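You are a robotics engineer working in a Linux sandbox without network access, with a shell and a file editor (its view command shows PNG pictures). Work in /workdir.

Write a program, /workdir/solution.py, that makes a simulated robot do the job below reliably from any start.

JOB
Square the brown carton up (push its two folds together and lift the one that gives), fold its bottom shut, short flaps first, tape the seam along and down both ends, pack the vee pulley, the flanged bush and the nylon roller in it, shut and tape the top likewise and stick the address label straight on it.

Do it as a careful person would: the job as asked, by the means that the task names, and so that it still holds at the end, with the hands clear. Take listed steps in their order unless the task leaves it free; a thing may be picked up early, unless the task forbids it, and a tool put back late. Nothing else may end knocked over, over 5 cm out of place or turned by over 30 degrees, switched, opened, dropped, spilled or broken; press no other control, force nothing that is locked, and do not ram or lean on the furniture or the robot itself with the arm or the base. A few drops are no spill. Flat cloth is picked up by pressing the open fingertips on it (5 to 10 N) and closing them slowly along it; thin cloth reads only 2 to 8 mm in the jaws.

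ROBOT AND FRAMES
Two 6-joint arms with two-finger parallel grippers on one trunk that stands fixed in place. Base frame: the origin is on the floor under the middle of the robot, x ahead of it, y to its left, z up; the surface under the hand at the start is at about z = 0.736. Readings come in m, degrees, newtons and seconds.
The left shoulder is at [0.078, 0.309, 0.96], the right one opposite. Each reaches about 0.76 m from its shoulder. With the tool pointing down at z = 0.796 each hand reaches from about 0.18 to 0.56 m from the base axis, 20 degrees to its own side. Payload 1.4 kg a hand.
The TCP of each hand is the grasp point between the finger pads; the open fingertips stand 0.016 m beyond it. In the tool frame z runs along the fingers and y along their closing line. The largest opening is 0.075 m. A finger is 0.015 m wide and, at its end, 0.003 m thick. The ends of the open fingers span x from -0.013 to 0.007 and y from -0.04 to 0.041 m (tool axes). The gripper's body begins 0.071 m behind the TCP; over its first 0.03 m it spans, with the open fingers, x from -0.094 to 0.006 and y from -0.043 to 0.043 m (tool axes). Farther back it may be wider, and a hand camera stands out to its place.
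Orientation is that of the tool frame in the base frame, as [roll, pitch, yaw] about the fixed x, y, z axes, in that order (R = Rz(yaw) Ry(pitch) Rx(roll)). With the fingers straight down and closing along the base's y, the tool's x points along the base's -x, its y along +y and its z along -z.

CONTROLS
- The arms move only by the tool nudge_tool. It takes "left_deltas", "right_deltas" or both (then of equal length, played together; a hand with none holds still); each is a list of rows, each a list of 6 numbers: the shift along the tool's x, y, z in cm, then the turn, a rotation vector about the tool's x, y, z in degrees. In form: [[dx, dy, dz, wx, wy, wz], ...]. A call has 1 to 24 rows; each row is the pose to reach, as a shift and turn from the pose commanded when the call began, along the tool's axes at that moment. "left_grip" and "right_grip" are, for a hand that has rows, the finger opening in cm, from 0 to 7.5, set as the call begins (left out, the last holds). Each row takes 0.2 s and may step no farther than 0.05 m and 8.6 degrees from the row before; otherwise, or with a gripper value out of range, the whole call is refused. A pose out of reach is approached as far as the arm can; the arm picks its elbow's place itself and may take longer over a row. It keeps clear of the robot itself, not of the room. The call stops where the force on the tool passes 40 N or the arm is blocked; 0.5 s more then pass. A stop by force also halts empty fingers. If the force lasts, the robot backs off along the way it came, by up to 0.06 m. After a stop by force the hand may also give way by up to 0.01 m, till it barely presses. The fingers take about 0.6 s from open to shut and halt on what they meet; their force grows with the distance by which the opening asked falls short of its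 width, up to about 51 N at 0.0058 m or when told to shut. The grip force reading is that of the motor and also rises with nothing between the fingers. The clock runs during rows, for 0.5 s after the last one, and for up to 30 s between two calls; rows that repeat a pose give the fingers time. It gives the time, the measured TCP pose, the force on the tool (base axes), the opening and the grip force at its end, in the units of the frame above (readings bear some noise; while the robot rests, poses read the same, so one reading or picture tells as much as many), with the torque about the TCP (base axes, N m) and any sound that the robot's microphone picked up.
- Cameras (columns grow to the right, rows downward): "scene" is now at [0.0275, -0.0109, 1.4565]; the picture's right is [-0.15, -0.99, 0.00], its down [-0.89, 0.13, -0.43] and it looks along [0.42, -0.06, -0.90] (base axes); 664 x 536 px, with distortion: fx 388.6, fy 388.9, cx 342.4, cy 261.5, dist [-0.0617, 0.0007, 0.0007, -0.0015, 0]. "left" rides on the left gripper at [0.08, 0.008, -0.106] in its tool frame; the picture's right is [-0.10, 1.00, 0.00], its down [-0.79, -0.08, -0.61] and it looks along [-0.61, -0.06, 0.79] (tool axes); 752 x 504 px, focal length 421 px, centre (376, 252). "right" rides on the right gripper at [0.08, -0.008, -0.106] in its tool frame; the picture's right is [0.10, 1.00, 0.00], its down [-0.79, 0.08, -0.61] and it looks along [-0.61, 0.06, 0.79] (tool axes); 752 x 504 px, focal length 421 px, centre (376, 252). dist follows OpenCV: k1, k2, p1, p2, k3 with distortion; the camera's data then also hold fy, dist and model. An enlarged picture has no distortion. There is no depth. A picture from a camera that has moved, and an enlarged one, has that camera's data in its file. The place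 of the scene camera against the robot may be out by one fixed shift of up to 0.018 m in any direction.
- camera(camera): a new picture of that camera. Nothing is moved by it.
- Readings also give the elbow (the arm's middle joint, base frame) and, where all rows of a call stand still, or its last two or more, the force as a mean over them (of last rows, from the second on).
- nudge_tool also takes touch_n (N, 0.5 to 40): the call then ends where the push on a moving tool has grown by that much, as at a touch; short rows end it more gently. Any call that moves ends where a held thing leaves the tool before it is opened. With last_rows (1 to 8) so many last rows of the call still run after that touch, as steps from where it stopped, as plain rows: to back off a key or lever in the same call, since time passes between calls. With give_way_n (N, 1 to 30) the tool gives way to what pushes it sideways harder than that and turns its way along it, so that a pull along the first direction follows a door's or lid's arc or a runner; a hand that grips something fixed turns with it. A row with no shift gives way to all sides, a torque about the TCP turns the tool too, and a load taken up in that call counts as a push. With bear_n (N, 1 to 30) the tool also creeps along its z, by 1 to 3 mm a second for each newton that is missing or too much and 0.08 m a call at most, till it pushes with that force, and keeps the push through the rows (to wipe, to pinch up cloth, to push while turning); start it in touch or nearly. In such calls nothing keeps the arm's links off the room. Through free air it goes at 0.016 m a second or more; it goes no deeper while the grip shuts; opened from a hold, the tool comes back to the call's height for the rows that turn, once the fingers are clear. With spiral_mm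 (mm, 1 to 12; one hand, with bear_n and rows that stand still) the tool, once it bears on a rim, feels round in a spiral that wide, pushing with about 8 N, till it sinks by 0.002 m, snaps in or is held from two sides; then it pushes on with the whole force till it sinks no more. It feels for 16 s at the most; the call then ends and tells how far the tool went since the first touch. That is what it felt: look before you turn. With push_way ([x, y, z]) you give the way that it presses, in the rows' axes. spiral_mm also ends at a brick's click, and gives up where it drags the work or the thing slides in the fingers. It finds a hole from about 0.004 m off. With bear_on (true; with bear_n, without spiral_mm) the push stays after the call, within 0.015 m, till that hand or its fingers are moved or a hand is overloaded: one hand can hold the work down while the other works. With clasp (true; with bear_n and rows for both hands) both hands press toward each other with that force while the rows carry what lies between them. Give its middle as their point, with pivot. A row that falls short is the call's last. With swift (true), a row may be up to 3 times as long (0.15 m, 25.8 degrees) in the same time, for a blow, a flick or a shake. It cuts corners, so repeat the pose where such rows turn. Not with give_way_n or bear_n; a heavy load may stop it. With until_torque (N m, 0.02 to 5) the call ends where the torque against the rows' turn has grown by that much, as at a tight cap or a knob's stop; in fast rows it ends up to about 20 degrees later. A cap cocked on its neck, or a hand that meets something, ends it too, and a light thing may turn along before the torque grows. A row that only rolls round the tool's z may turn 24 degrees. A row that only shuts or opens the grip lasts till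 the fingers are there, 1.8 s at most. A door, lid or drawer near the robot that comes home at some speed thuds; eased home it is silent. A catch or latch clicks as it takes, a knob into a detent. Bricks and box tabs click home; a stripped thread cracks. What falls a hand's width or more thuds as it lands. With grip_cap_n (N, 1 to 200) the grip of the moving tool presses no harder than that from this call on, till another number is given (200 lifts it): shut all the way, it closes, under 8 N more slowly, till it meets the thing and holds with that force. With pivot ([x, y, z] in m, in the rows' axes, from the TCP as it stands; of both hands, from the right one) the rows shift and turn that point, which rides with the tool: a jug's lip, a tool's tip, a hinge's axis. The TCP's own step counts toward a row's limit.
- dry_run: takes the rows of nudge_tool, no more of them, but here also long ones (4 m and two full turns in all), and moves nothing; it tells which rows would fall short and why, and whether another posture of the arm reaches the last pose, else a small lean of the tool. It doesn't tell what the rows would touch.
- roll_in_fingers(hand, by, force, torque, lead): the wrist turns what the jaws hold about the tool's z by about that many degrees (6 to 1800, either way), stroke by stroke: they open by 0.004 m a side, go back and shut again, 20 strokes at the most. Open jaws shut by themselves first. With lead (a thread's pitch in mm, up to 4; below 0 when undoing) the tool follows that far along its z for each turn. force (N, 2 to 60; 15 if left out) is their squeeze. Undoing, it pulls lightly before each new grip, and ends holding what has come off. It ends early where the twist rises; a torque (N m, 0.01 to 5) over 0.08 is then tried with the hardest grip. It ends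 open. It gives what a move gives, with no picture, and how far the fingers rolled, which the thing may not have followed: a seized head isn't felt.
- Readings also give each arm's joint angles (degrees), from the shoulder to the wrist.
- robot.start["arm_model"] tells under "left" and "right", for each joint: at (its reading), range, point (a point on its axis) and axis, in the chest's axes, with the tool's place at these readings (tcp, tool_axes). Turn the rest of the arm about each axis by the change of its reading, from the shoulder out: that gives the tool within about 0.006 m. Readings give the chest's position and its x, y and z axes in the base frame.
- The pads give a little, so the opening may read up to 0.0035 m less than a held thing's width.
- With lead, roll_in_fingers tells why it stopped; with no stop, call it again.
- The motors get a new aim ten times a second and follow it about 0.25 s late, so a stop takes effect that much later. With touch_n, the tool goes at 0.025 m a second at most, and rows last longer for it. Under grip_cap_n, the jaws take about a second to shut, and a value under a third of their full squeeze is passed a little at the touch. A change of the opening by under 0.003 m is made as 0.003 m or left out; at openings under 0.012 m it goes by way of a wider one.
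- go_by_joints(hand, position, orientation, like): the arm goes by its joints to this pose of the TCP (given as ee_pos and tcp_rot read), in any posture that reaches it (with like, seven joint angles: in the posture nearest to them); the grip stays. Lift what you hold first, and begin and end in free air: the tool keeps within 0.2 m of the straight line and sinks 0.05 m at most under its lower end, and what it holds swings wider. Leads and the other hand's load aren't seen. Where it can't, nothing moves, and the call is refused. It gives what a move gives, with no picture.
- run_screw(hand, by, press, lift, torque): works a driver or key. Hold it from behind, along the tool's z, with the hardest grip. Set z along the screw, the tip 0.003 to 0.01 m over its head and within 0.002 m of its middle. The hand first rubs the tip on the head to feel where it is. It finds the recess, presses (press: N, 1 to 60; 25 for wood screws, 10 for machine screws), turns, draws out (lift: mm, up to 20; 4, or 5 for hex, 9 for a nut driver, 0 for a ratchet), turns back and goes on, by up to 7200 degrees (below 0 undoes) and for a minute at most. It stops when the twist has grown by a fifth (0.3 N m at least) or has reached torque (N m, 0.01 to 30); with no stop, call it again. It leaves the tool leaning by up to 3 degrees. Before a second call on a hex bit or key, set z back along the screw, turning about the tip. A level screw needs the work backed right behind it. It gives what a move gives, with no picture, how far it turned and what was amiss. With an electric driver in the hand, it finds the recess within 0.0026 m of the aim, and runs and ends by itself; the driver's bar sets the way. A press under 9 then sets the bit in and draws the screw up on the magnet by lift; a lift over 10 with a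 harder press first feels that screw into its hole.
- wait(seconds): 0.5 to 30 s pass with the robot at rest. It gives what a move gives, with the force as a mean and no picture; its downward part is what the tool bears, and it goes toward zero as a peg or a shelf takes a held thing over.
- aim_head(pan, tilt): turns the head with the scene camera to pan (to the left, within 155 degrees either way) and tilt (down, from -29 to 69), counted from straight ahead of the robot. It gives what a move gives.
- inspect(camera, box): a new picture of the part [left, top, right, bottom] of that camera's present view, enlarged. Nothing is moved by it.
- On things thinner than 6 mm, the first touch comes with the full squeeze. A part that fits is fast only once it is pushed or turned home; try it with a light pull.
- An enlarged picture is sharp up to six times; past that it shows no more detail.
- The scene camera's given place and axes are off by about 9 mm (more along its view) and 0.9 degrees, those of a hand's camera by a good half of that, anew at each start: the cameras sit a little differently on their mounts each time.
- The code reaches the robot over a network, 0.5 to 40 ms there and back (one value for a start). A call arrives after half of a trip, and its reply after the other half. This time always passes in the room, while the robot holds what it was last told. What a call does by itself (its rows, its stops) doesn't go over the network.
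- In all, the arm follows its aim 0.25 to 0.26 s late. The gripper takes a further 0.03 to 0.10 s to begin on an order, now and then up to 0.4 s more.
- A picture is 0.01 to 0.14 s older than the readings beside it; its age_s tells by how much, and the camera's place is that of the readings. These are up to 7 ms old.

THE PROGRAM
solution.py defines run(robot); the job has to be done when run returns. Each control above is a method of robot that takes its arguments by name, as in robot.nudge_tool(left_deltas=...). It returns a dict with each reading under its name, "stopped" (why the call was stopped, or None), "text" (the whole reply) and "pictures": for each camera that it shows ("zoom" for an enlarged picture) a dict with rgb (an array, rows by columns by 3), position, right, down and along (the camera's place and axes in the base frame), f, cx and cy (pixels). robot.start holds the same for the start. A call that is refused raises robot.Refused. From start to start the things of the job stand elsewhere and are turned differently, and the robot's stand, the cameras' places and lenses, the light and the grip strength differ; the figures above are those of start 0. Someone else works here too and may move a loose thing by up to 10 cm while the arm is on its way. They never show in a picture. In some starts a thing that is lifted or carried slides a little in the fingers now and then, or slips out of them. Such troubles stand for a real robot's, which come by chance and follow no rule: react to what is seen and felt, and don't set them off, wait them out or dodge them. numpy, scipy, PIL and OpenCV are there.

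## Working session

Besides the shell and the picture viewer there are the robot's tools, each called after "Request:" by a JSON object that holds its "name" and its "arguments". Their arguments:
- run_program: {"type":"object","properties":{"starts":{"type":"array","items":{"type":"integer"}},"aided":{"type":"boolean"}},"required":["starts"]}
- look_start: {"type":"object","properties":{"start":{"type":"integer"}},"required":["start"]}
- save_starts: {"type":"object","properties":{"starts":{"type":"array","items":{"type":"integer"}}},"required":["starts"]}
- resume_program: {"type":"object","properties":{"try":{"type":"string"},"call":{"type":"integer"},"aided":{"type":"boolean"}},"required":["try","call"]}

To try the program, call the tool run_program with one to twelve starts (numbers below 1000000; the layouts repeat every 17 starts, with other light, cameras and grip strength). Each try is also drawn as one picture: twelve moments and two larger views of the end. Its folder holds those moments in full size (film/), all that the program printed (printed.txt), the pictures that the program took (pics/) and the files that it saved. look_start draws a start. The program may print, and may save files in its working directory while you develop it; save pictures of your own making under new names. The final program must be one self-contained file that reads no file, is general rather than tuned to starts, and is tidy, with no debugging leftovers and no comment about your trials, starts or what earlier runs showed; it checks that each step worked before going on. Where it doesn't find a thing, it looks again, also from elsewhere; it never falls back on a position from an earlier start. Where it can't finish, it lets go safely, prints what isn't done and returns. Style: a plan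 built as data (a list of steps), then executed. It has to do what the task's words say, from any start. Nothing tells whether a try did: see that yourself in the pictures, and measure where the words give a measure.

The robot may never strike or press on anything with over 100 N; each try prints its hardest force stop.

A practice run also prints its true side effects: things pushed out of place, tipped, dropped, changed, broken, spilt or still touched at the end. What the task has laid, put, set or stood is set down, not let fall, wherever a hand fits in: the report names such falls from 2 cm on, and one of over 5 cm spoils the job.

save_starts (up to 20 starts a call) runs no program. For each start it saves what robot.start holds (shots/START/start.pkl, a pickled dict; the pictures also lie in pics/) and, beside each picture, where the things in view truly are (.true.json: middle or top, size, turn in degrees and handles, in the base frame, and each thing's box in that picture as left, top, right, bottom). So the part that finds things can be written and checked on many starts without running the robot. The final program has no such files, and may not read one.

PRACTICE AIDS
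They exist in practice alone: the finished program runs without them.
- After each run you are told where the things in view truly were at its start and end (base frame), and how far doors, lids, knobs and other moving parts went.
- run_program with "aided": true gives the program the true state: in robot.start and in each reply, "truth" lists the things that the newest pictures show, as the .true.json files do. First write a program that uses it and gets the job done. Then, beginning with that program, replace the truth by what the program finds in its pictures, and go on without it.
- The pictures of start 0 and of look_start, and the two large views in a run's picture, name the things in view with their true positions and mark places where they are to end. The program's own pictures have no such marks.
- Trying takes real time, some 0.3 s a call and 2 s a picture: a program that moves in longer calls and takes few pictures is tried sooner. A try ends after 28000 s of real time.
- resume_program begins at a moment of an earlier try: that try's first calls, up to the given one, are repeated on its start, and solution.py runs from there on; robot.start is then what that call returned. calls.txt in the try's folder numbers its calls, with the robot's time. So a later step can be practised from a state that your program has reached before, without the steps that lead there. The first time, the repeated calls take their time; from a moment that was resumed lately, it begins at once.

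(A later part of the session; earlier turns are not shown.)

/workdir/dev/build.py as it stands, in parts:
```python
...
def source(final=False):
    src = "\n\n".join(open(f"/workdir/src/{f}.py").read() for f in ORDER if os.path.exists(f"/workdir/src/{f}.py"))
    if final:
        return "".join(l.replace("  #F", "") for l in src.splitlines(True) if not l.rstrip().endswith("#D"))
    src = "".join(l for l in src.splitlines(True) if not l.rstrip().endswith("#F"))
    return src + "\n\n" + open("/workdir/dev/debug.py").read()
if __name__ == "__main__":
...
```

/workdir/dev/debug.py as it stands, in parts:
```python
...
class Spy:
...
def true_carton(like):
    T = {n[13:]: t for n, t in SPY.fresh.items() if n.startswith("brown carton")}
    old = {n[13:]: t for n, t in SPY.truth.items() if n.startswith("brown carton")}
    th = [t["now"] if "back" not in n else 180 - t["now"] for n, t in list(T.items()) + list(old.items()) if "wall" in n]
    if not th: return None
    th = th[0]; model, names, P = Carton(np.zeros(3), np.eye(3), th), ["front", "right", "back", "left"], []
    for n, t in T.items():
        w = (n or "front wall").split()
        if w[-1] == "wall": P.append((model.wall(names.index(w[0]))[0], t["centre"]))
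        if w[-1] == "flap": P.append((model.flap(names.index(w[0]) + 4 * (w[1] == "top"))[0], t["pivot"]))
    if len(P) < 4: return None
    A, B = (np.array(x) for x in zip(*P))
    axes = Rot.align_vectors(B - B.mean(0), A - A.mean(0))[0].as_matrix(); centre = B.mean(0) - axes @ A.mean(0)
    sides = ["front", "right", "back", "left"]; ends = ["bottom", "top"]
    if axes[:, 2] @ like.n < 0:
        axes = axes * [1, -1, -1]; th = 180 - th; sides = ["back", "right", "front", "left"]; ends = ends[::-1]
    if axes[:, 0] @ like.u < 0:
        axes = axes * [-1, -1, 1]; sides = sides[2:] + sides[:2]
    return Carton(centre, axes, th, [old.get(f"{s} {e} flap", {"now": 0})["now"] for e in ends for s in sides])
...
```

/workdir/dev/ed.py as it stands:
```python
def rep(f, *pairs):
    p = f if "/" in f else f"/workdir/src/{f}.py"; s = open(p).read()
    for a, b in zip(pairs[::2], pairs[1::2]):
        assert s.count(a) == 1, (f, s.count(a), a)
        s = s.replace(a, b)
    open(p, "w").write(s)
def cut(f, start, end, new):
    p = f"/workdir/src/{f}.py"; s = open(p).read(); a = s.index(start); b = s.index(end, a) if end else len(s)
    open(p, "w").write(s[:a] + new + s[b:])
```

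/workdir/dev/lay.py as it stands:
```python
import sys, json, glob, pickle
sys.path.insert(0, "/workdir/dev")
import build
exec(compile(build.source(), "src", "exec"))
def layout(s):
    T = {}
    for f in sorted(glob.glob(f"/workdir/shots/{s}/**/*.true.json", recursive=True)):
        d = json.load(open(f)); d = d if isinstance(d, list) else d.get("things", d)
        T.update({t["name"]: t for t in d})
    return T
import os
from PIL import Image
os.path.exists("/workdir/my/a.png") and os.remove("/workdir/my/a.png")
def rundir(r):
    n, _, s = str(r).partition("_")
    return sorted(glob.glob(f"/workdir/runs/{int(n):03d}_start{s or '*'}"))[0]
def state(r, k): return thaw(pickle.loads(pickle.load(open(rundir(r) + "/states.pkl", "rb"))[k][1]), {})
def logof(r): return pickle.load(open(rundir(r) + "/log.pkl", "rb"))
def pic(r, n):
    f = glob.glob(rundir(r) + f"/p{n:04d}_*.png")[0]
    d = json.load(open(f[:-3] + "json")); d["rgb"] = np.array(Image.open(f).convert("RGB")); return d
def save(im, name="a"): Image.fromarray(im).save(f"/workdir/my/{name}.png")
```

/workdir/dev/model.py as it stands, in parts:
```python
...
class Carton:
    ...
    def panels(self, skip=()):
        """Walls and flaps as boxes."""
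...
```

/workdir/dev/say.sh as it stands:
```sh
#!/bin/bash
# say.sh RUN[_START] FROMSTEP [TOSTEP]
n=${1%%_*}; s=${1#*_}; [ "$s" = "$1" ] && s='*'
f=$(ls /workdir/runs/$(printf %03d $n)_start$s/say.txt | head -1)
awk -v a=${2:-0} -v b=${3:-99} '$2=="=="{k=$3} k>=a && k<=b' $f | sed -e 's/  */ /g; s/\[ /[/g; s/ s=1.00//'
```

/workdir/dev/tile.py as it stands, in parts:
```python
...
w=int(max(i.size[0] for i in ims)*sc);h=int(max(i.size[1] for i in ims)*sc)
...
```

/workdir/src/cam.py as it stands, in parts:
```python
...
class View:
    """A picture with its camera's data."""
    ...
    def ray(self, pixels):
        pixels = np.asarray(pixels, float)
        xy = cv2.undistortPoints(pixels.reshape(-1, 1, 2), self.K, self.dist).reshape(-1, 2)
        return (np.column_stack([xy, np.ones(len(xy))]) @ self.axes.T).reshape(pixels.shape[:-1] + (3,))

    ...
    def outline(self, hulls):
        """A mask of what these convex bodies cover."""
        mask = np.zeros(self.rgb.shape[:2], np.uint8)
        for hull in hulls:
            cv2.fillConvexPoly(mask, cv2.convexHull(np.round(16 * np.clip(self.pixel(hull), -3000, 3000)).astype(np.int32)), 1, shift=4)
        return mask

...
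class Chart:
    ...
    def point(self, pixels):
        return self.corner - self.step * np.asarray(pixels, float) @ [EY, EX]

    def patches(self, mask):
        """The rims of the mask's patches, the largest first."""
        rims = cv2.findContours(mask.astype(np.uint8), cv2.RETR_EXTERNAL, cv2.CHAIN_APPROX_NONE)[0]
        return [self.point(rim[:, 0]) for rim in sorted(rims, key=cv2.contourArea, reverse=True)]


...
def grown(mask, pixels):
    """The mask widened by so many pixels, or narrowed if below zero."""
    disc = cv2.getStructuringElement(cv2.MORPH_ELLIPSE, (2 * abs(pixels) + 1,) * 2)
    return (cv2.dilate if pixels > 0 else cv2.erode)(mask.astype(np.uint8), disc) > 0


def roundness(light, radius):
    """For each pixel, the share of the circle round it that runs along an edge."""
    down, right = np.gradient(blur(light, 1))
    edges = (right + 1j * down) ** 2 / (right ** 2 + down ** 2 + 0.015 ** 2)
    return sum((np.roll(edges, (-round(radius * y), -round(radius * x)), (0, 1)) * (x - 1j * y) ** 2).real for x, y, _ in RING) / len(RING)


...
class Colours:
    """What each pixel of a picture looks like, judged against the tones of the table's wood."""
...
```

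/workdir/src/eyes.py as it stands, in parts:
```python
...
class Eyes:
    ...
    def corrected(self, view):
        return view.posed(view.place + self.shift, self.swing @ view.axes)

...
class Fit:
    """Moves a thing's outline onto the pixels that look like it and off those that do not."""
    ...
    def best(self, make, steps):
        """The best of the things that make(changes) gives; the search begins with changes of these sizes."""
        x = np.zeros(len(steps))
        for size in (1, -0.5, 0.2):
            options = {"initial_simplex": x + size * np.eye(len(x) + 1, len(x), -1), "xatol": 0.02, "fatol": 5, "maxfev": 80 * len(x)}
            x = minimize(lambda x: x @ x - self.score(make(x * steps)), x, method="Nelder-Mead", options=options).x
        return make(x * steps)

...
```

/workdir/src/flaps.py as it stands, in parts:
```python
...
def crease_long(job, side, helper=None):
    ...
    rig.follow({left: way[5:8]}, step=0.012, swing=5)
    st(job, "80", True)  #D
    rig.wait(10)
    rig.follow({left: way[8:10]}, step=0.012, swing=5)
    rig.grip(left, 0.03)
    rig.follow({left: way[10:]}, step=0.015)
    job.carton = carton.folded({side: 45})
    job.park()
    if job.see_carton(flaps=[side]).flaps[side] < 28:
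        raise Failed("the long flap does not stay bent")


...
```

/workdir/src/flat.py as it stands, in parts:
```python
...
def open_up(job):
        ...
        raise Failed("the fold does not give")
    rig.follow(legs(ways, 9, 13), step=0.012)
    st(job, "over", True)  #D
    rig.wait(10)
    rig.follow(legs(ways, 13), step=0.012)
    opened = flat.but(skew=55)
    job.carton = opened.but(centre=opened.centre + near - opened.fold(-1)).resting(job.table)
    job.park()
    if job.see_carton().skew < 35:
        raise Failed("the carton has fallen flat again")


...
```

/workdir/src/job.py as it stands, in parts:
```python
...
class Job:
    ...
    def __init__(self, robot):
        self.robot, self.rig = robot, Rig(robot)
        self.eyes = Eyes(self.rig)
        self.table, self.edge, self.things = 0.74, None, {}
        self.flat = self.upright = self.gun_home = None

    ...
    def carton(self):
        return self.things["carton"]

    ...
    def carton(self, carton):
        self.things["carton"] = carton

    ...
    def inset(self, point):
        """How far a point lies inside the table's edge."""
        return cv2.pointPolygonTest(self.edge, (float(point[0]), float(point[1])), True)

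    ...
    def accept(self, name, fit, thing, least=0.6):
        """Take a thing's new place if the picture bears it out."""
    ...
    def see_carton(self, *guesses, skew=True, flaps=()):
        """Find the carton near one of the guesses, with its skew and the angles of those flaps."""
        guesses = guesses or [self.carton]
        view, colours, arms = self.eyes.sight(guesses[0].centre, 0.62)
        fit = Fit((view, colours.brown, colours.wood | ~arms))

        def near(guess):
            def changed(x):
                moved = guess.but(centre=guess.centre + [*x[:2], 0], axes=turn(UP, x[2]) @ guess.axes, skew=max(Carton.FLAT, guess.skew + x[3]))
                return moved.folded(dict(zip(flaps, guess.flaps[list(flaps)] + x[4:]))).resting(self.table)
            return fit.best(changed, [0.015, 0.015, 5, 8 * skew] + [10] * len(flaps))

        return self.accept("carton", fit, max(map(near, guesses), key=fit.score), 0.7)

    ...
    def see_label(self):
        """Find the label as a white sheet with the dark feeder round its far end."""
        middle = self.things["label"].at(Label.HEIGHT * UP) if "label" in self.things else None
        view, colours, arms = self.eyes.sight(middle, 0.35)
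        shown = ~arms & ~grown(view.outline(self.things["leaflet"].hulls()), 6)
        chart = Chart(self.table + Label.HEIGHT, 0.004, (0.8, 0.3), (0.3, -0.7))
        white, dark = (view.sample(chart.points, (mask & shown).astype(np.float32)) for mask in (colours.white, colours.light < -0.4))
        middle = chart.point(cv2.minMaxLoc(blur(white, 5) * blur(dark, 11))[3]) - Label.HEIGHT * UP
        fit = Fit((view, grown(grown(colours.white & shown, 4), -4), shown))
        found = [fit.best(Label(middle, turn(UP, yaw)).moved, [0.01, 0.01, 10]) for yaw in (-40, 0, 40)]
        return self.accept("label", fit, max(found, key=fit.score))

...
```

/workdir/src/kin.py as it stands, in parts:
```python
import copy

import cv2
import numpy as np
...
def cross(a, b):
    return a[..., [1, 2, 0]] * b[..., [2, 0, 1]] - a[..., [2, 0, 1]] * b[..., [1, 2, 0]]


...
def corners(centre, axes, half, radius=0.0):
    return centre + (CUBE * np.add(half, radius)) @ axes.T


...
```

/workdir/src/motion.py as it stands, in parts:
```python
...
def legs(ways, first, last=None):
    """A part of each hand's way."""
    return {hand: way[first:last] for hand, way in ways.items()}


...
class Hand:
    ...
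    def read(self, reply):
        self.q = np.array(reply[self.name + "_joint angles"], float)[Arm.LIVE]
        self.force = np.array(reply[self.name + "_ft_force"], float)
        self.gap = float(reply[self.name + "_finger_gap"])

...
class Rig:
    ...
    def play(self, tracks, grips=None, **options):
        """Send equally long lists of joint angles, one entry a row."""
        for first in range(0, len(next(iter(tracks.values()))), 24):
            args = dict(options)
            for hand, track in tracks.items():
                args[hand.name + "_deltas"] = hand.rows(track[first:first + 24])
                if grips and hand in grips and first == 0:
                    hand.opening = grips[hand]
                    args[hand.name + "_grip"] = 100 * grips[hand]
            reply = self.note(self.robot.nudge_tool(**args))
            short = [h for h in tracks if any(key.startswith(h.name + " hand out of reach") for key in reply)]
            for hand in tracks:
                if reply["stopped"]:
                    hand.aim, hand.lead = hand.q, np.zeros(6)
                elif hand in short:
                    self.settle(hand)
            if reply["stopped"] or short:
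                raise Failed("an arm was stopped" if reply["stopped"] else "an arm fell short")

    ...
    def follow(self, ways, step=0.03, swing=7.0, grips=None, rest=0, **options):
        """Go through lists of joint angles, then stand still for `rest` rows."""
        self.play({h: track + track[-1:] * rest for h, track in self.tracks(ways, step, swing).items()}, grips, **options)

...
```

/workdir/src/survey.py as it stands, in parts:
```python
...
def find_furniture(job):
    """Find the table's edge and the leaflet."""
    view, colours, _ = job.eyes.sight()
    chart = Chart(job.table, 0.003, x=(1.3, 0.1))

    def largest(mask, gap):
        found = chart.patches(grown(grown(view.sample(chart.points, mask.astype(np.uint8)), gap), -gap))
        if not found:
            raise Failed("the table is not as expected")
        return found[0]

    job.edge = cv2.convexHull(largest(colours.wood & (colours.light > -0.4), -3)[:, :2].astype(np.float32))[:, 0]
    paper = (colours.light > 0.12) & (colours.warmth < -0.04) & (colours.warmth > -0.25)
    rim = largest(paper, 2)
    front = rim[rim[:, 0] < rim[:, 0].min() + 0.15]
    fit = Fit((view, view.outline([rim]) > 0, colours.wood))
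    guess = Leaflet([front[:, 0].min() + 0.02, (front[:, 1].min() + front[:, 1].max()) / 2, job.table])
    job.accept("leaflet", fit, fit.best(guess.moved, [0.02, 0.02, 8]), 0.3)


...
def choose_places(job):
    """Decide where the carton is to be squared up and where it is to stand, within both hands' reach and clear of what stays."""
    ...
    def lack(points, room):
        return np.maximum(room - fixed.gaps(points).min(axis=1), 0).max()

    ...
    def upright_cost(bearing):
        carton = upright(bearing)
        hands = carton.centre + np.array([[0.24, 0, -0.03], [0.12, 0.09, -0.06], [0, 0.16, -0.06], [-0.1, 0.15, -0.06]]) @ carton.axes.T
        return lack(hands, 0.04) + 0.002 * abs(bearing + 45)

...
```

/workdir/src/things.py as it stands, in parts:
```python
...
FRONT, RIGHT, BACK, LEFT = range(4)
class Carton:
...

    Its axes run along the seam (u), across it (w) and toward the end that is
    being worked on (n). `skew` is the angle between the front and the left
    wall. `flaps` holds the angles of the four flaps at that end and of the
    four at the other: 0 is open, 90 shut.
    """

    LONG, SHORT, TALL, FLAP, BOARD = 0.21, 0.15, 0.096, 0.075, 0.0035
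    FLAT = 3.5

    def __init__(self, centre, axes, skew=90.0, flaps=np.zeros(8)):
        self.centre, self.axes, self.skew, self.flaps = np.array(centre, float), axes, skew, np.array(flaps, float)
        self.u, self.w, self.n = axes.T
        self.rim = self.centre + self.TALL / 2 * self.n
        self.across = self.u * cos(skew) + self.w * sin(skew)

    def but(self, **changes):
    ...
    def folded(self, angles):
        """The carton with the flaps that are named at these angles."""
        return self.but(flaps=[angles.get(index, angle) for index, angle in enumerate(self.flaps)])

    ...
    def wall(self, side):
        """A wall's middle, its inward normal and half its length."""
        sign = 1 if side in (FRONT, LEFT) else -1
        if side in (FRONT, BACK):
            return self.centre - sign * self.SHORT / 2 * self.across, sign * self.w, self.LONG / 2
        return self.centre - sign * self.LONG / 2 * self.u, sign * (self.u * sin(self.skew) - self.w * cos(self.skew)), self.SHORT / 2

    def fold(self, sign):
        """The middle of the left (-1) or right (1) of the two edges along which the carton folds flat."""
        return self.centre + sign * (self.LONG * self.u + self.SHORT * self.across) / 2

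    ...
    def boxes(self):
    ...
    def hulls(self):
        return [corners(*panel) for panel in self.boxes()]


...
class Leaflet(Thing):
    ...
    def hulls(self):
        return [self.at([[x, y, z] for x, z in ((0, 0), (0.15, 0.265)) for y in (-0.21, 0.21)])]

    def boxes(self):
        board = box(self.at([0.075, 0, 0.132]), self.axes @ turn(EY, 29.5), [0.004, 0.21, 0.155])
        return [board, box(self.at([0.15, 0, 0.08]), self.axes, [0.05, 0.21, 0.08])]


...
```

View /workdir/my/a.png

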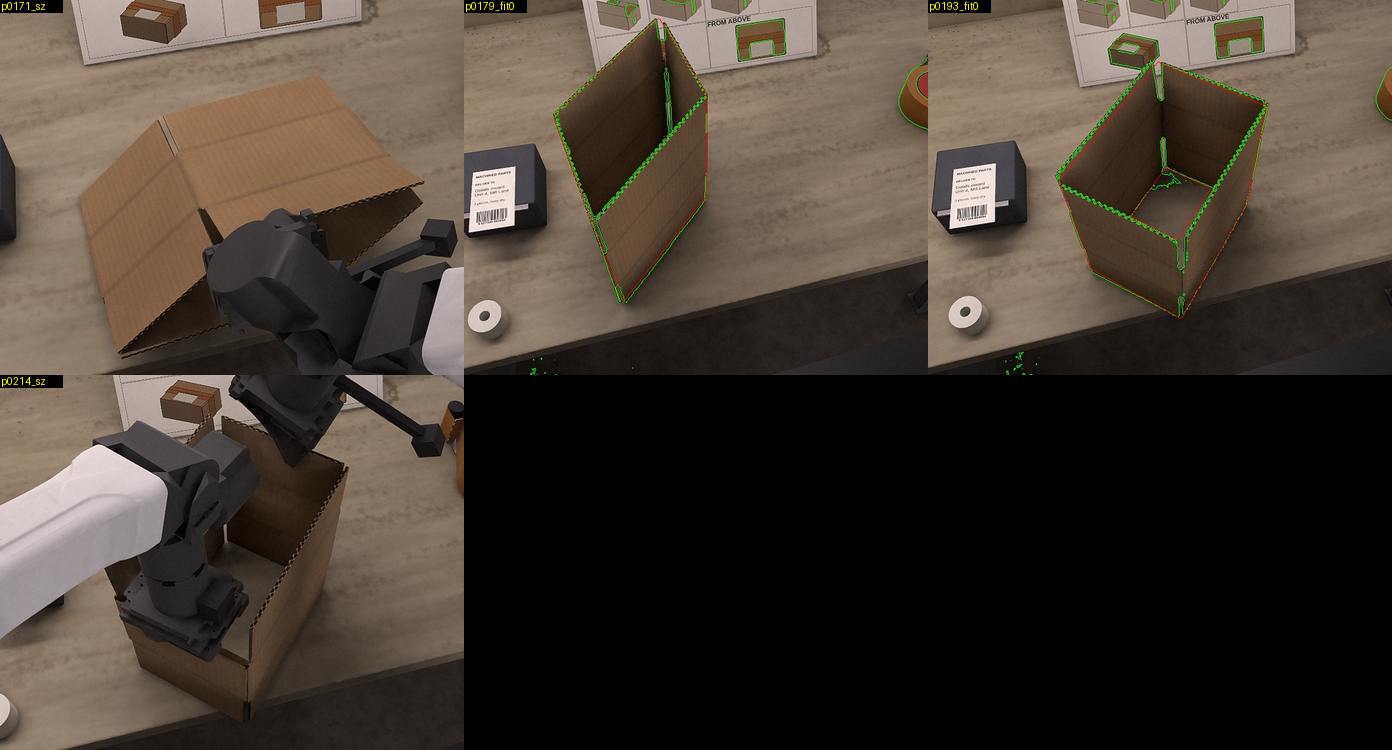

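```bash
cd /workdir && python3 - <<'EOF'
exec(open('/workdir/dev/ed.py').read())
rep('kin','import copy\n','import copy\nimport re\n')
rep('motion','''            if reply["stopped"] or short:
''','''            slid = re.search(r"row (\\d+).*left the tool", reply["stopped"] or "")
            if slid and not any(hand.holds for hand in tracks):
                return self.follow(legs(tracks, first + int(slid.group(1)) - 1), step=0.015)
            if reply["stopped"] or short:
''')
rep('job','fit = Fit((view, colours.brown, colours.wood | ~arms))','fit = Fit((view, grown(grown(colours.brown, 3), -3), colours.wood | ~arms))')
rep('survey','''        return lack(hands, 0.04) + 0.002''','''        return lack(hands, 0.04) + 3 * max(0, 0.012 - job.inset(carton.fold(-1))) + 0.002''')
rep('/workdir/dev/debug.py','''    if len(P) < 4: return None''','''    if len(P) < 3 or np.linalg.svd(np.diff([p[0] for p in P], axis=0))[1][1] < 0.02: return None''')
EOF
cat > dev/t_place.py <<'EOF'
_b0 = begin
def begin(robot):
    robot, job, k = _b0(robot); choose_places(job); return robot, job, k
EOF
dev/build.py PICS=1 UNTIL=11 57:5 +t_place
```

```text
resume 057_start1 call 179
```

Request:
{"name": "resume_program", "arguments": {"try": "057_start1", "call": 179, "aided": true}}

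```text
start 1: the program ran to its end; ended at 415 s after 50 calls; force stops 0; side effects: none; picture: runs/058_start1/film.png
truly, at the start (base frame, m): brown carton middle [0.49, -0.159, 0.75], turned -65.0 degrees; vee pulley middle [0.414, 0.057, 0.762], turned 175.0 degrees; brown carton inside top [0.452, -0.177, 0.827], turned -65.0 degrees; flanged bush middle [0.535, 0.022, 0.763], turned -169.0 degrees; nylon roller middle [0.341, -0.032, 0.764], turned 177.0 degrees; address label middle [0.506, 0.164, 0.823], turned -95.0 degrees; brown carton left bottom flap middle [0.403, -0.167, 0.756], turned to 0.0 degrees (shut 90.0, open 0.0); brown carton front bottom flap middle [0.412, -0.196, 0.75], turned to 0.0 degrees (shut 90.0, open 0.0); label feeder middle [0.539, 0.161, 0.786], turned -95.0 degrees; brown carton left wall middle [0.477, -0.132, 0.756], turned to 2.0 degrees (shut 90.0, open 0.0); brown carton back bottom flap middle [0.476, -0.331, 0.759], turned to 0.0 degrees (shut 90.0, open 0.0); brown carton left top flap middle [0.552, -0.097, 0.756], turned to 0.0 degrees (shut 90.0, open 0.0); brown carton front top flap middle [0.568, -0.122, 0.75], turned to 0.0 degrees (shut 90.0, open 0.0); brown carton back wall middle [0.554, -0.295, 0.759], turned to 178.0 degrees (shut 90.0, open 0.0); brown carton back top flap middle [0.632, -0.258, 0.759], turned to 0.0 degrees (shut 90.0, open 0.0)
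truly, at the end (base frame, m): brown carton middle [0.375, -0.155, 0.872], turned -35.0 degrees; vee pulley middle [0.352, 0.296, 0.762], turned -150.0 degrees; brown carton inside top [0.42, -0.092, 0.914], turned -35.0 degrees; flanged bush middle [0.45, 0.297, 0.763], turned -138.0 degrees; nylon roller middle [0.352, 0.197, 0.764], turned -153.0 degrees; address label middle [0.506, 0.164, 0.823], turned -95.0 degrees; top nut middle [0.449, 0.536, 0.755], turned 88.0 degrees; die spring middle [0.553, 0.493, 0.773], turned -92.0 degrees; red tape gun middle [0.489, -0.557, 0.777], turned 37.0 degrees; brown carton front bottom flap middle [0.375, -0.155, 0.958], turned to -0.5 degrees (shut 90.0, open 0.0); strip guide middle [0.428, 0.692, 0.754], turned -86.0 degrees; backing plate middle [0.546, 0.614, 0.758], turned -95.0 degrees; headed punch middle [0.644, 0.556, 0.786], turned -92.0 degrees; label feeder middle [0.539, 0.161, 0.786], turned -95.0 degrees; headed punch middle [0.646, 0.606, 0.786], turned -92.0 degrees
truly, parts that move: brown carton left bottom flap turns from 90 (shut) to 0 (open) degrees: 0 at the start, -6.9 to 157 on the way, 95.4 at the end; brown carton front bottom flap turns from 90 (shut) to 0 (open) degrees: 0 at the start, -0.5 to 1.2 on the way, -0.5 at the end; brown carton left wall turns from 90 (shut) to 0 (open) degrees: 2 at the start, 2 to 135 on the way, 91.1 at the end; brown carton back bottom flap turns from 90 (shut) to 0 (open) degrees: 0 at the start, -17.6 to 2.8 on the way, -4.2 at the end; brown carton left top flap turns from 90 (shut) to 0 (open) degrees: 0 at the start, -4.2 to 1.4 on the way, -0.9 at the end; brown carton front top flap turns from 90 (shut) to 0 (open) degrees: 0 at the start, 0 to 10.4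 on the way, 0.5 at the end; brown carton back wall turns from 90 (shut) to 0 (open) degrees: 178 at the start, 45 to 178 on the way, 88.9 at the end; brown carton back top flap turns from 90 (shut) to 0 (open) degrees: 0 at the start, -1.2 to 1.5 on the way, 0.6 at the end
Could not fold the bottom's short flaps: the carton is not to be seen.
```

```bash
cd /workdir && dev/say.sh 58 0
```

```text
179 places [0.43 -0.22 0.871] [0.432 -0.085 0.871] az=-41 nz=0 th=90 [0 0 0 0]
179 == 5 set it square t=291
179 plan left in pinch_shorts: miss 0 depth -116 off 19
184 pinched [0.473 -0.056 0.872] az=-46 nz=0 th=63 [1 0 -4 -1] gaps 3 3 lag [6 2 3] [-5 1 2]
185 over [0.418 -0.089 0.886] az=-74 nz=4 th=135 [0 3 -4 -7] gaps 3 3 lag [10 2 6] [-3 2 3]
193 see carton a=0.73 s=0.98 [0.42 -0.092 0.871] az=-43 nz=0 th=91 [0 0 0 0]
193 == 6 lay the tape gun ready t=336
195 see gun a=0.82 s=0.97 [0.506 -0.593 0.748] -3 err [4 -3] -0.7
199 gun taken gap 21.8 roller [205 -459 -121]
206 see gun a=0.80 s=0.97 [0.492 -0.558 0.748] 37 err [3 -1] -0.4
206 == 7 fold the bottom's short flaps t=355
212 pushed [0.413 -0.085 0.872] az=-42 nz=0 th=90 [0 0 -4 149] gaps 75 3 lag [-20 1 -4] [1 -1 0]
213 ! nudge_tool stopped=stopped in row 17 (left hand): the held thing left the tool; the commanded pose is now the {}
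214 ! nudge_tool stopped=stopped in row 1 (left hand): the held thing left the tool; the commanded pose is now the {}
215 clamped [0.415 -0.088 0.872] az=-41 nz=0 th=89 [0 0 -4 156] gaps 24 3 lag [3 0 -5] [-2 -1 0]
220 pushed [0.42 -0.093 0.872] az=-41 nz=0 th=90 [0 139 -4 157] gaps 24 75 lag [-1 -1 -3] [7 -3 -9]
221 clamped [0.418 -0.091 0.872] az=-40 nz=0 th=87 [0 153 -4 157] gaps 24 27 lag [0 0 -3] [-11 -3 -6]
229 see carton a=0.68 s=0.98 [0.423 -0.091 0.871] az=-37 nz=0 th=91 [0 85 0 85]
229 FAILED the carton is not to be seen <- fold_shorts see_carton accept
```

```bash
cd /workdir && dev/tile.py 58 2 1 f 193 229
```

```text
/workdir/runs/058_start1 2 (1328, 536)
```

View /workdir/my/a.png

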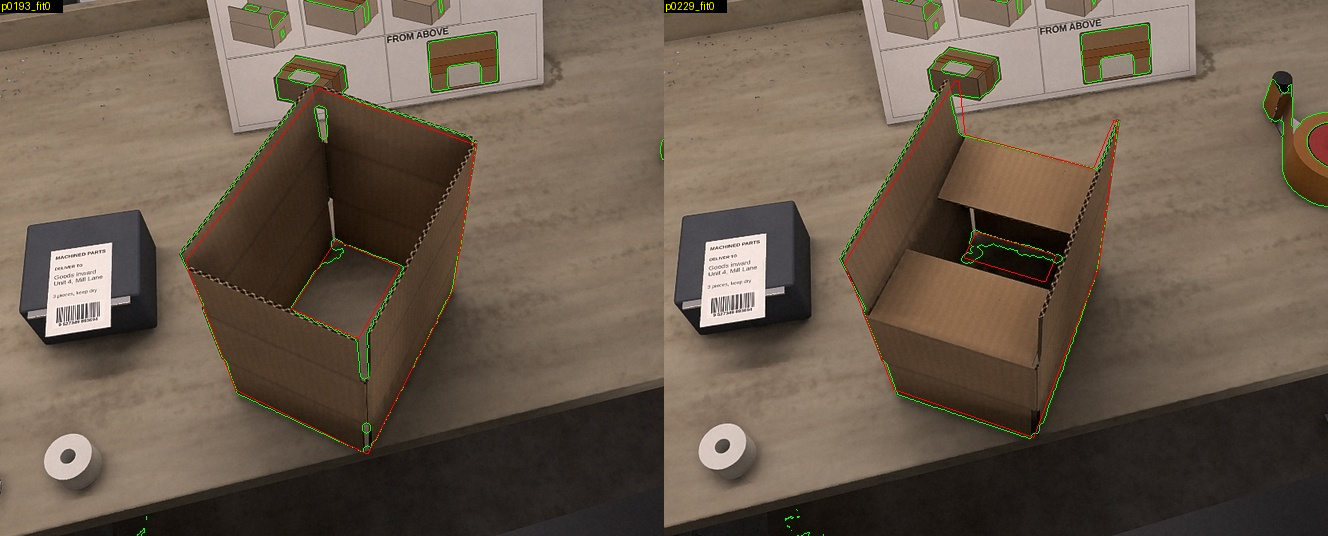

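```bash
cd /workdir && python3 - <<'EOF'
exec(open('/workdir/dev/ed.py').read())
rep('/workdir/dev/debug.py','''    if len(P) < 3 or''','''        if n == "inside": P.append((model.wall(0)[0] + [0, 0.0765, 0.042], t["top"]))
    if len(P) < 3 or''')
rep('things','''        return [corners(*panel) for panel in self.boxes()]''','''        panels = [corners(*panel) for panel in self.boxes()]
        return [np.vstack(panels[::3])] + panels[1::3] + panels[2::3]''')
rep('cam','''def roundness(''','''def rims(mask):
    """The outlines of a mask's patches, the largest first."""
    return sorted(cv2.findContours(mask.astype(np.uint8), cv2.RETR_EXTERNAL, cv2.CHAIN_APPROX_NONE)[0], key=cv2.contourArea, reverse=True)


def solid(mask):
    """The mask with its slits and holes filled."""
    return cv2.drawContours(np.zeros(mask.shape, np.uint8), rims(grown(grown(mask, 4), -4)), -1, 1, cv2.FILLED) > 0


def roundness(''','''        """The rims of the mask's patches, the largest first."""
        rims = cv2.findContours(mask.astype(np.uint8), cv2.RETR_EXTERNAL, cv2.CHAIN_APPROX_NONE)[0]
        return [self.point(rim[:, 0]) for rim in sorted(rims, key=cv2.contourArea, reverse=True)]''','''        return [self.point(rim[:, 0]) for rim in rims(mask)]''')
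rep('job','fit = Fit((view, grown(grown(colours.brown, 3), -3), colours.wood | ~arms))','''drawn = grown(view.outline(self.drawings), 5) & colours.brown
        fit = Fit((view, solid(colours.brown) & ~drawn, (colours.wood | ~arms) & ~drawn))''','self.table, self.edge, self.things = 0.74, None, {}','self.table, self.edge, self.drawings, self.things = 0.74, None, [], {}',
'grown(grown(colours.white & shown, 4), -4)','solid(colours.white & shown)')
rep('survey','''    job.accept("leaflet", fit, fit.best(guess.moved, [0.02, 0.02, 8]), 0.3)
''','''    leaflet = job.accept("leaflet", fit, fit.best(guess.moved, [0.02, 0.02, 8]), 0.3)
    job.drawings = [view.place + view.ray(rim[:, 0]) for rim in rims((colours.warmth > 0.1) & view.outline(leaflet.hulls()))]
''')
EOF
dev/tile.py 55 1 0.8 f 76; python3 - <<'EOF'
import shutil; shutil.copy('/workdir/my/a.png','/workdir/my/b.png')
exec(open('/workdir/dev/lay.py').read())
for r,n in ((55,76),('54_2',76),('54_0',76),('54_3',76),(52,78)):
    job=state(r,1); v=job.eyes.corrected(View(pic(r,n))); c=Colours(v.rgb,job.eyes.wood[None]); L=job.things['leaflet']
    m=grown(v.outline(L.hulls()),-15)&(c.warmth<0.03); w=np.zeros_like(m); w[60:100,480:600]=1
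    print(r,np.percentile(c.light[m],[10,50,90]),np.percentile(c.warmth[m],[10,50,90]),np.median(c.light[w]),np.median(c.warmth[w]))
EOF
```

```text
/workdir/runs/055_start1 1 (531, 428)
55 [0.002 0.393 0.469] [-0.193 -0.182 -0.016] 0.2703247 -0.29814434
54_2 [0.207 0.593 0.663] [-0.168 -0.159  0.004] 0.33589196 -0.28700376
54_0 [-0.033  0.312  0.381] [-0.163 -0.144 -0.01 ] 0.122888565 -0.36423683
54_3 [-0.004  0.378  0.45 ] [-0.188 -0.176 -0.007] 0.3454237 -0.3911034
52 [0.046 0.397 0.488] [-0.169 -0.16  -0.004] 0.26596713 -0.33052063
```

View /workdir/my/b.png

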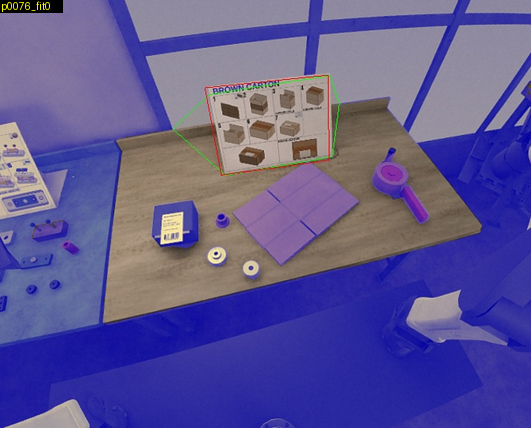

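```bash
cd /workdir && python3 - <<'EOF'
exec(open('/workdir/dev/ed.py').read())
rep('survey','rim = largest(paper, 2)','rim = largest(grown(grown(solid(paper), -4), 4), 2)')
EOF
cat >> dev/lay.py <<'EOF'
class Replay:
    """Serves one saved picture and the readings before it."""
    Refused = Exception
    def __init__(self, r, n):
        self.r = [x for k, _, _, x in logof(r) if k == n - 1][0]; self.start = self.r; self.p = pic(r, n); self.t = [x for k, _, _, x in logof(r) if k == n][0]
    def wait(self, **k): return self.r
    def camera(self, camera, **k): return {**self.t, "pictures": {camera: self.p, "zoom": self.p}}
    inspect = camera
def replay(job, r, n):
    global DRY, LOUD
    DRY = LOUD = True; job.robot = job.rig.robot = job.eyes.robot = Spy(Replay(r, n), n - 2); return job
EOF
python3 - <<'EOF'
exec(open('/workdir/dev/lay.py').read())
for r,n in (('54_2',76),('54_0',76),('54_3',76),(52,78),(55,76)):
    job=replay(state(r,1),r,n); find_furniture(job)
D=job.drawings
for r,k,n,fl in ((57,4,166,{}),(57,5,179,{}),(58,6,193,{}),(58,7,229,{1:90,3:90})):
    for f in ([],[0,2]):
        job=replay(state(r,k),r,n); job.drawings=D; t=time.time(); job.see_carton(job.carton.folded(fl),flaps=f); 
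print(time.time()-t)
EOF
```

```text
76 see leaflet a=0.83 s=0.98 [ 0.61  -0.368  0.742] -6
76 see leaflet a=1.00 s=1.00 [ 0.572 -0.177  0.734] -1
76 see leaflet a=0.93 s=1.00 [ 0.669 -0.266  0.734] 3
78 see leaflet a=0.93 s=0.91 [ 0.736 -0.161  0.744] 10
76 see leaflet a=1.00 s=0.94 [ 0.729 -0.228  0.748] -5
166 see carton a=0.96 s=1.00 [ 0.441 -0.174  0.818] az=-85 nz=90 th=67 [0 0 0 0] err [ 3  0 -2] -0.2 th 0 fl [0 0 0 0]
166 see carton a=0.99 s=0.99 [ 0.439 -0.174  0.825] az=-85 nz=90 th=67 [-5  0  3  0] err [1 0 4] -0.8 th 1 fl [-5  0  2  0]
179 see carton a=0.92 s=0.93 [ 0.481 -0.054  0.871] az=-50 nz=0 th=59 [0 0 0 0] err [11  1 -2] 0.1 th 2 fl [0 0 0 0]
179 see carton a=0.97 s=0.93 [ 0.475 -0.054  0.871] az=-50 nz=0 th=57 [ 1  0 -7  0] err [ 5  0 -2] 0.2 th 0 fl [ 1  0 -7  0]
193 see carton a=0.79 s=0.99 [ 0.424 -0.091  0.871] az=-44 nz=0 th=91 [0 0 0 0]
193 see carton a=0.93 s=0.99 [ 0.421 -0.093  0.871] az=-42 nz=0 th=91 [ 0  0 -7  0]
229 see carton a=0.76 s=0.99 [ 0.421 -0.09   0.871] az=-37 nz=0 th=90 [ 0 90  0 90]
229 see carton a=0.97 s=0.99 [ 0.42  -0.091  0.871] az=-35 nz=0 th=90 [-2 90 -7 90]
0.42873358726501465
```

```bash
cd /workdir && python3 - <<'EOF'
exec(open('/workdir/dev/ed.py').read())
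cut('things','        if side in (FRONT, BACK):\n            return self.centre','    def fold(','''        if side in (FRONT, BACK):
            span, inward, length = self.SHORT * self.across, self.w, self.LONG
        else:
            span, inward, length = self.LONG * self.u, cross(self.across, self.n), self.SHORT
        return self.centre - sign * (span + self.BOARD * inward) / 2, sign * inward, length / 2

''')
rep('things','FLAT = 3.5','FLAT = 2.0')
rep('job','''        guesses = guesses or [self.carton]
''','''        guesses = guesses or [self.carton]
        flaps = list(flaps) + [side for side in (FRONT, BACK) if guesses[0].n[2] > 0.7 and guesses[0].flaps[side] < 70]
''','guess.flaps[list(flaps)]','guess.flaps[flaps]','with its skew and the angles of those flaps.','with its skew and the angles of its raised long flaps and of those named.')
rep('flaps','job.see_carton(flaps=[side])','job.see_carton()')
EOF
cat > dev/t_place.py <<'EOF'
_b0 = begin
def begin(robot):
    robot, job, k = _b0(robot); job.drawings = DRAWN; return robot, job, k
EOF
python3 - >> dev/t_place.py <<'EOF'
exec(open('/workdir/dev/lay.py').read())
job=replay(state(55,1),55,76); LOUD=False; find_furniture(job); print("DRAWN = pickle.loads(bytes.fromhex('%s'))"%pickle.dumps(job.drawings).hex())
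EOF
dev/build.py PICS=1 UNTIL=11 58:7 +t_place
```

```text
resume 058_start1 call 206
```

Request:
{"name": "resume_program", "arguments": {"try": "058_start1", "call": 206, "aided": true}}

```text
start 1: the program ran to its end; ended at 603 s after 119 calls; force stops 0; side effects: none; picture: runs/059_start1/film.png
truly, at the start (base frame, m): brown carton middle [0.49, -0.159, 0.75], turned -65.0 degrees; vee pulley middle [0.414, 0.057, 0.762], turned 175.0 degrees; brown carton inside top [0.452, -0.177, 0.827], turned -65.0 degrees; flanged bush middle [0.535, 0.022, 0.763], turned -169.0 degrees; nylon roller middle [0.341, -0.032, 0.764], turned 177.0 degrees; address label middle [0.506, 0.164, 0.823], turned -95.0 degrees; brown carton left bottom flap middle [0.403, -0.167, 0.756], turned to 0.0 degrees (shut 90.0, open 0.0); brown carton front bottom flap middle [0.412, -0.196, 0.75], turned to 0.0 degrees (shut 90.0, open 0.0); label feeder middle [0.539, 0.161, 0.786], turned -95.0 degrees; brown carton left wall middle [0.477, -0.132, 0.756], turned to 2.0 degrees (shut 90.0, open 0.0); brown carton back bottom flap middle [0.476, -0.331, 0.759], turned to 0.0 degrees (shut 90.0, open 0.0); brown carton left top flap middle [0.552, -0.097, 0.756], turned to 0.0 degrees (shut 90.0, open 0.0); brown carton front top flap middle [0.568, -0.122, 0.75], turned to 0.0 degrees (shut 90.0, open 0.0); brown carton back wall middle [0.554, -0.295, 0.759], turned to 178.0 degrees (shut 90.0, open 0.0); brown carton back top flap middle [0.632, -0.258, 0.759], turned to 0.0 degrees (shut 90.0, open 0.0)
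truly, at the end (base frame, m): brown carton middle [0.384, -0.048, 0.872], turned -64.0 degrees; vee pulley middle [0.352, 0.296, 0.762], turned -150.0 degrees; flanged bush middle [0.45, 0.297, 0.763], turned -138.0 degrees; nylon roller middle [0.352, 0.197, 0.764], turned -153.0 degrees; address label middle [0.506, 0.164, 0.823], turned -95.0 degrees; top nut middle [0.449, 0.536, 0.755], turned 88.0 degrees; die spring middle [0.553, 0.493, 0.773], turned -92.0 degrees; red tape gun middle [0.482, -0.569, 0.777], turned 37.0 degrees; brown carton left wall middle [0.407, 0.083, 0.872], turned to 90.8 degrees (shut 90.0, open 0.0); strip guide middle [0.428, 0.692, 0.754], turned -86.0 degrees; backing plate middle [0.546, 0.614, 0.758], turned -95.0 degrees; brown carton left bottom flap middle [0.423, 0.049, 0.913], turned to 95.5 degrees (shut 90.0, open 0.0); headed punch middle [0.644, 0.556, 0.786], turned -92.0 degrees; label feeder middle [0.539, 0.161, 0.786], turned -95.0 degrees; brown carton left top flap middle [0.406, 0.083, 0.79], turned to -0.9 degrees (shut 90.0, open 0.0); headed punch middle [0.646, 0.606, 0.786], turned -92.0 degrees
truly, parts that move: brown carton left bottom flap turns from 90 (shut) to 0 (open) degrees: 0 at the start, -6.9 to 157.5 on the way, 95.5 at the end; brown carton front bottom flap turns from 90 (shut) to 0 (open) degrees: 0 at the start, -2.9 to 90.5 on the way, 53.2 at the end; brown carton left wall turns from 90 (shut) to 0 (open) degrees: 2 at the start, 2 to 135 on the way, 90.8 at the end; brown carton back bottom flap turns from 90 (shut) to 0 (open) degrees: 0 at the start, -4.3 to 68.3 on the way, 38.7 at the end; brown carton left top flap turns from 90 (shut) to 0 (open) degrees: 0 at the start, -0.9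 to 0 on the way, -0.9 at the end; brown carton front top flap turns from 90 (shut) to 0 (open) degrees: 0 at the start, 0 to 18.2 on the way, 6 at the end; brown carton back wall turns from 90 (shut) to 0 (open) degrees: 178 at the start, 45 to 178 on the way, 88.8 at the end; brown carton back top flap turns from 90 (shut) to 0 (open) degrees: 0 at the start, -1.2 to 7.1 on the way, 7.1 at the end
Could not tape the bottom: no tape was cut.
```

```bash
cd /workdir && dev/say.sh 59 8
```

```text
227 == 8 fold the bottom's long flaps t=412
230 pinched [0.416 -0.096 0.873] az=-35 nz=1 th=91 [-2 95 -4 96] gaps 3 55 lag [-1 2 -1] [-2 1 0]
230 plan right in hold_shorts: miss 0 depth -110 off 21
233 holding [0.416 -0.097 0.872] az=-35 nz=0 th=91 [-3 101 -4 103] gaps 2 75 lag [-1 2 -1] [-3 3 -6]
235 32 [0.416 -0.097 0.872] az=-36 nz=0 th=91 [30 101 -4 103] gaps 3 75 lag [-26 11 -54] [-3 3 -6]
238 80 [0.416 -0.097 0.873] az=-35 nz=0 th=91 [80 95 -4 96] gaps 2 75 lag [-21 3 -64] [-2 0 -4]
247 see carton a=0.97 s=0.98 [0.419 -0.097 0.871] az=-36 nz=0 th=89 [43 85 -4 85] err [3 1 -1] -0.0 th -1 fl [-2 -10 0 -10]
251 pinched [0.415 -0.099 0.872] az=-36 nz=0 th=89 [45 95 -4 96] gaps 3 75 lag [1 2 -1] [0 2 -1]
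252 32 [0.415 -0.101 0.872] az=-36 nz=0 th=88 [45 95 31 96] gaps 3 75 lag [-21 7 -42] [0 2 -1]
254 80 [0.421 -0.138 0.906] az=-39 nz=19 th=88 [46 95 51 96] gaps 3 75 lag [-24 34 -75] [0 2 -1]
262 see carton a=0.99 s=0.99 [0.418 -0.106 0.871] az=-34 nz=0 th=92 [45 85 32 85] err [2 1 -1] 0.0 th -1 fl [0 -10 -1 -10]
262 == 9 tape the bottom t=493
268 shut [0.406 -0.11 0.875] az=-33 nz=4 th=90 [82 94 30 95] gaps 39 75 lag [-44 42 -70] [0 2 -1]
271 see carton a=0.73 s=0.55 [0.411 -0.106 0.871] az=-32 nz=0 th=88 [90 90 90 90] err [5 3 -4] 0.7 th -2 fl [8 -4 60 -5]
273 see gun a=0.77 s=0.97 [0.492 -0.558 0.748] 36
277 gun taken gap 21.8 roller [412 -225 -118] true-FK [-2 3 17] [0.405 -0.112 0.874] az=-33 nz=4 th=89 [83 94 28 95]
280 gun ready gap 21.8 roller [152 1 -35] true-FK [-5 24 0] [0.405 -0.114 0.873] az=-33 nz=4 th=89 [83 94 28 95]
283 gun 1 gap 21.8 roller [125 -1 -44] true-FK [-3 23 -1] [0.403 -0.113 0.873] az=-33 nz=4 th=90 [83 94 28 95]
284 gun 2 gap 21.8 roller [118 0 -40] true-FK [4 22 0] [0.4 -0.111 0.873] az=-33 nz=4 th=92 [83 94 28 95]
285 gun 3 gap 21.8 roller [114 0 10] true-FK [2 26 0] [0.4 -0.111 0.873] az=-33 nz=4 th=92 [83 94 28 95]
286 gun 4 gap 21.8 roller [108 -2 25] true-FK [0 28 0] [0.4 -0.111 0.873] az=-33 nz=4 th=92 [83 94 28 95]
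289 gun 5 gap 21.8 roller [94 -1 21] true-FK [0 27 0] [0.4 -0.111 0.873] az=-33 nz=4 th=92 [84 94 28 95]
290 gun 6 gap 21.8 roller [94 0 13] true-FK [1 27 1] [0.4 -0.112 0.873] az=-33 nz=4 th=92 [88 94 27 96]
291 gun 7 gap 21.8 roller [86 0 11] true-FK [3 29 0] [0.398 -0.113 0.873] az=-32 nz=5 th=92 [89 94 20 97]
292 gun 8 gap 21.8 roller [85 1 11] true-FK [5 30 1] [0.398 -0.113 0.873] az=-32 nz=4 th=92 [89 94 20 97]
298 gun 9 gap 21.8 roller [-12 -3 12] true-FK [72 -33 3] [0.434 -0.012 0.871] az=-75 nz=1 th=92 [90 94 68 96]
299 gun 10 gap 21.8 roller [-67 -2 7] true-FK [101 -105 0] [0.434 -0.012 0.871] az=-75 nz=1 th=92 [88 94 68 96]
300 gun 11 gap 21.8 roller [-115 -21 -26] true-FK [126 -157 -3] [0.434 -0.012 0.871] az=-75 nz=1 th=92 [88 94 68 96]
301 gun 12 gap 21.8 roller [-136 -2 -3] true-FK [132 -185 -4] [0.434 -0.012 0.871] az=-75 nz=1 th=92 [87 94 68 96]
304 gun 13 gap 21.8 roller [-133 -4 -25] true-FK [135 -190 -4] [0.434 -0.012 0.871] az=-75 nz=1 th=92 [87 94 68 96]
305 gun 14 gap 21.8 roller [-90 -21 -19] true-FK [131 -168 -3] [0.433 -0.012 0.871] az=-75 nz=1 th=92 [86 94 68 96]
306 gun 15 gap 21.8 roller [-87 -23 -53] true-FK [132 -166 -4] [0.433 -0.012 0.871] az=-75 nz=1 th=92 [86 94 68 96]
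309 gun 16 gap 21.8 roller [-82 -13 -40] true-FK [122 -141 -3] [0.433 -0.012 0.871] az=-75 nz=1 th=92 [86 94 68 96]
310 gun 17 gap 21.8 roller [-86 -4 -42] true-FK [110 -118 -3] [0.433 -0.012 0.871] az=-75 nz=1 th=92 [86 94 68 96]
311 gun 18 gap 21.8 roller [-138 2 -48] true-FK [118 -143 -2] [0.433 -0.012 0.871] az=-75 nz=1 th=92 [86 94 68 96]
314 gun 19 gap 21.8 roller [-154 1 52] true-FK [123 -155 -3] [0.433 -0.012 0.871] az=-75 nz=1 th=92 [86 94 68 96]
325 see carton a=0.82 s=0.97 [0.459 -0.013 0.871] az=-65 nz=0 th=91 [90 90 90 90] err [6 0 -2] -0.7 th 0 fl [37 -4 51 -6]
325 FAILED no tape was cut <- tape_seam
```

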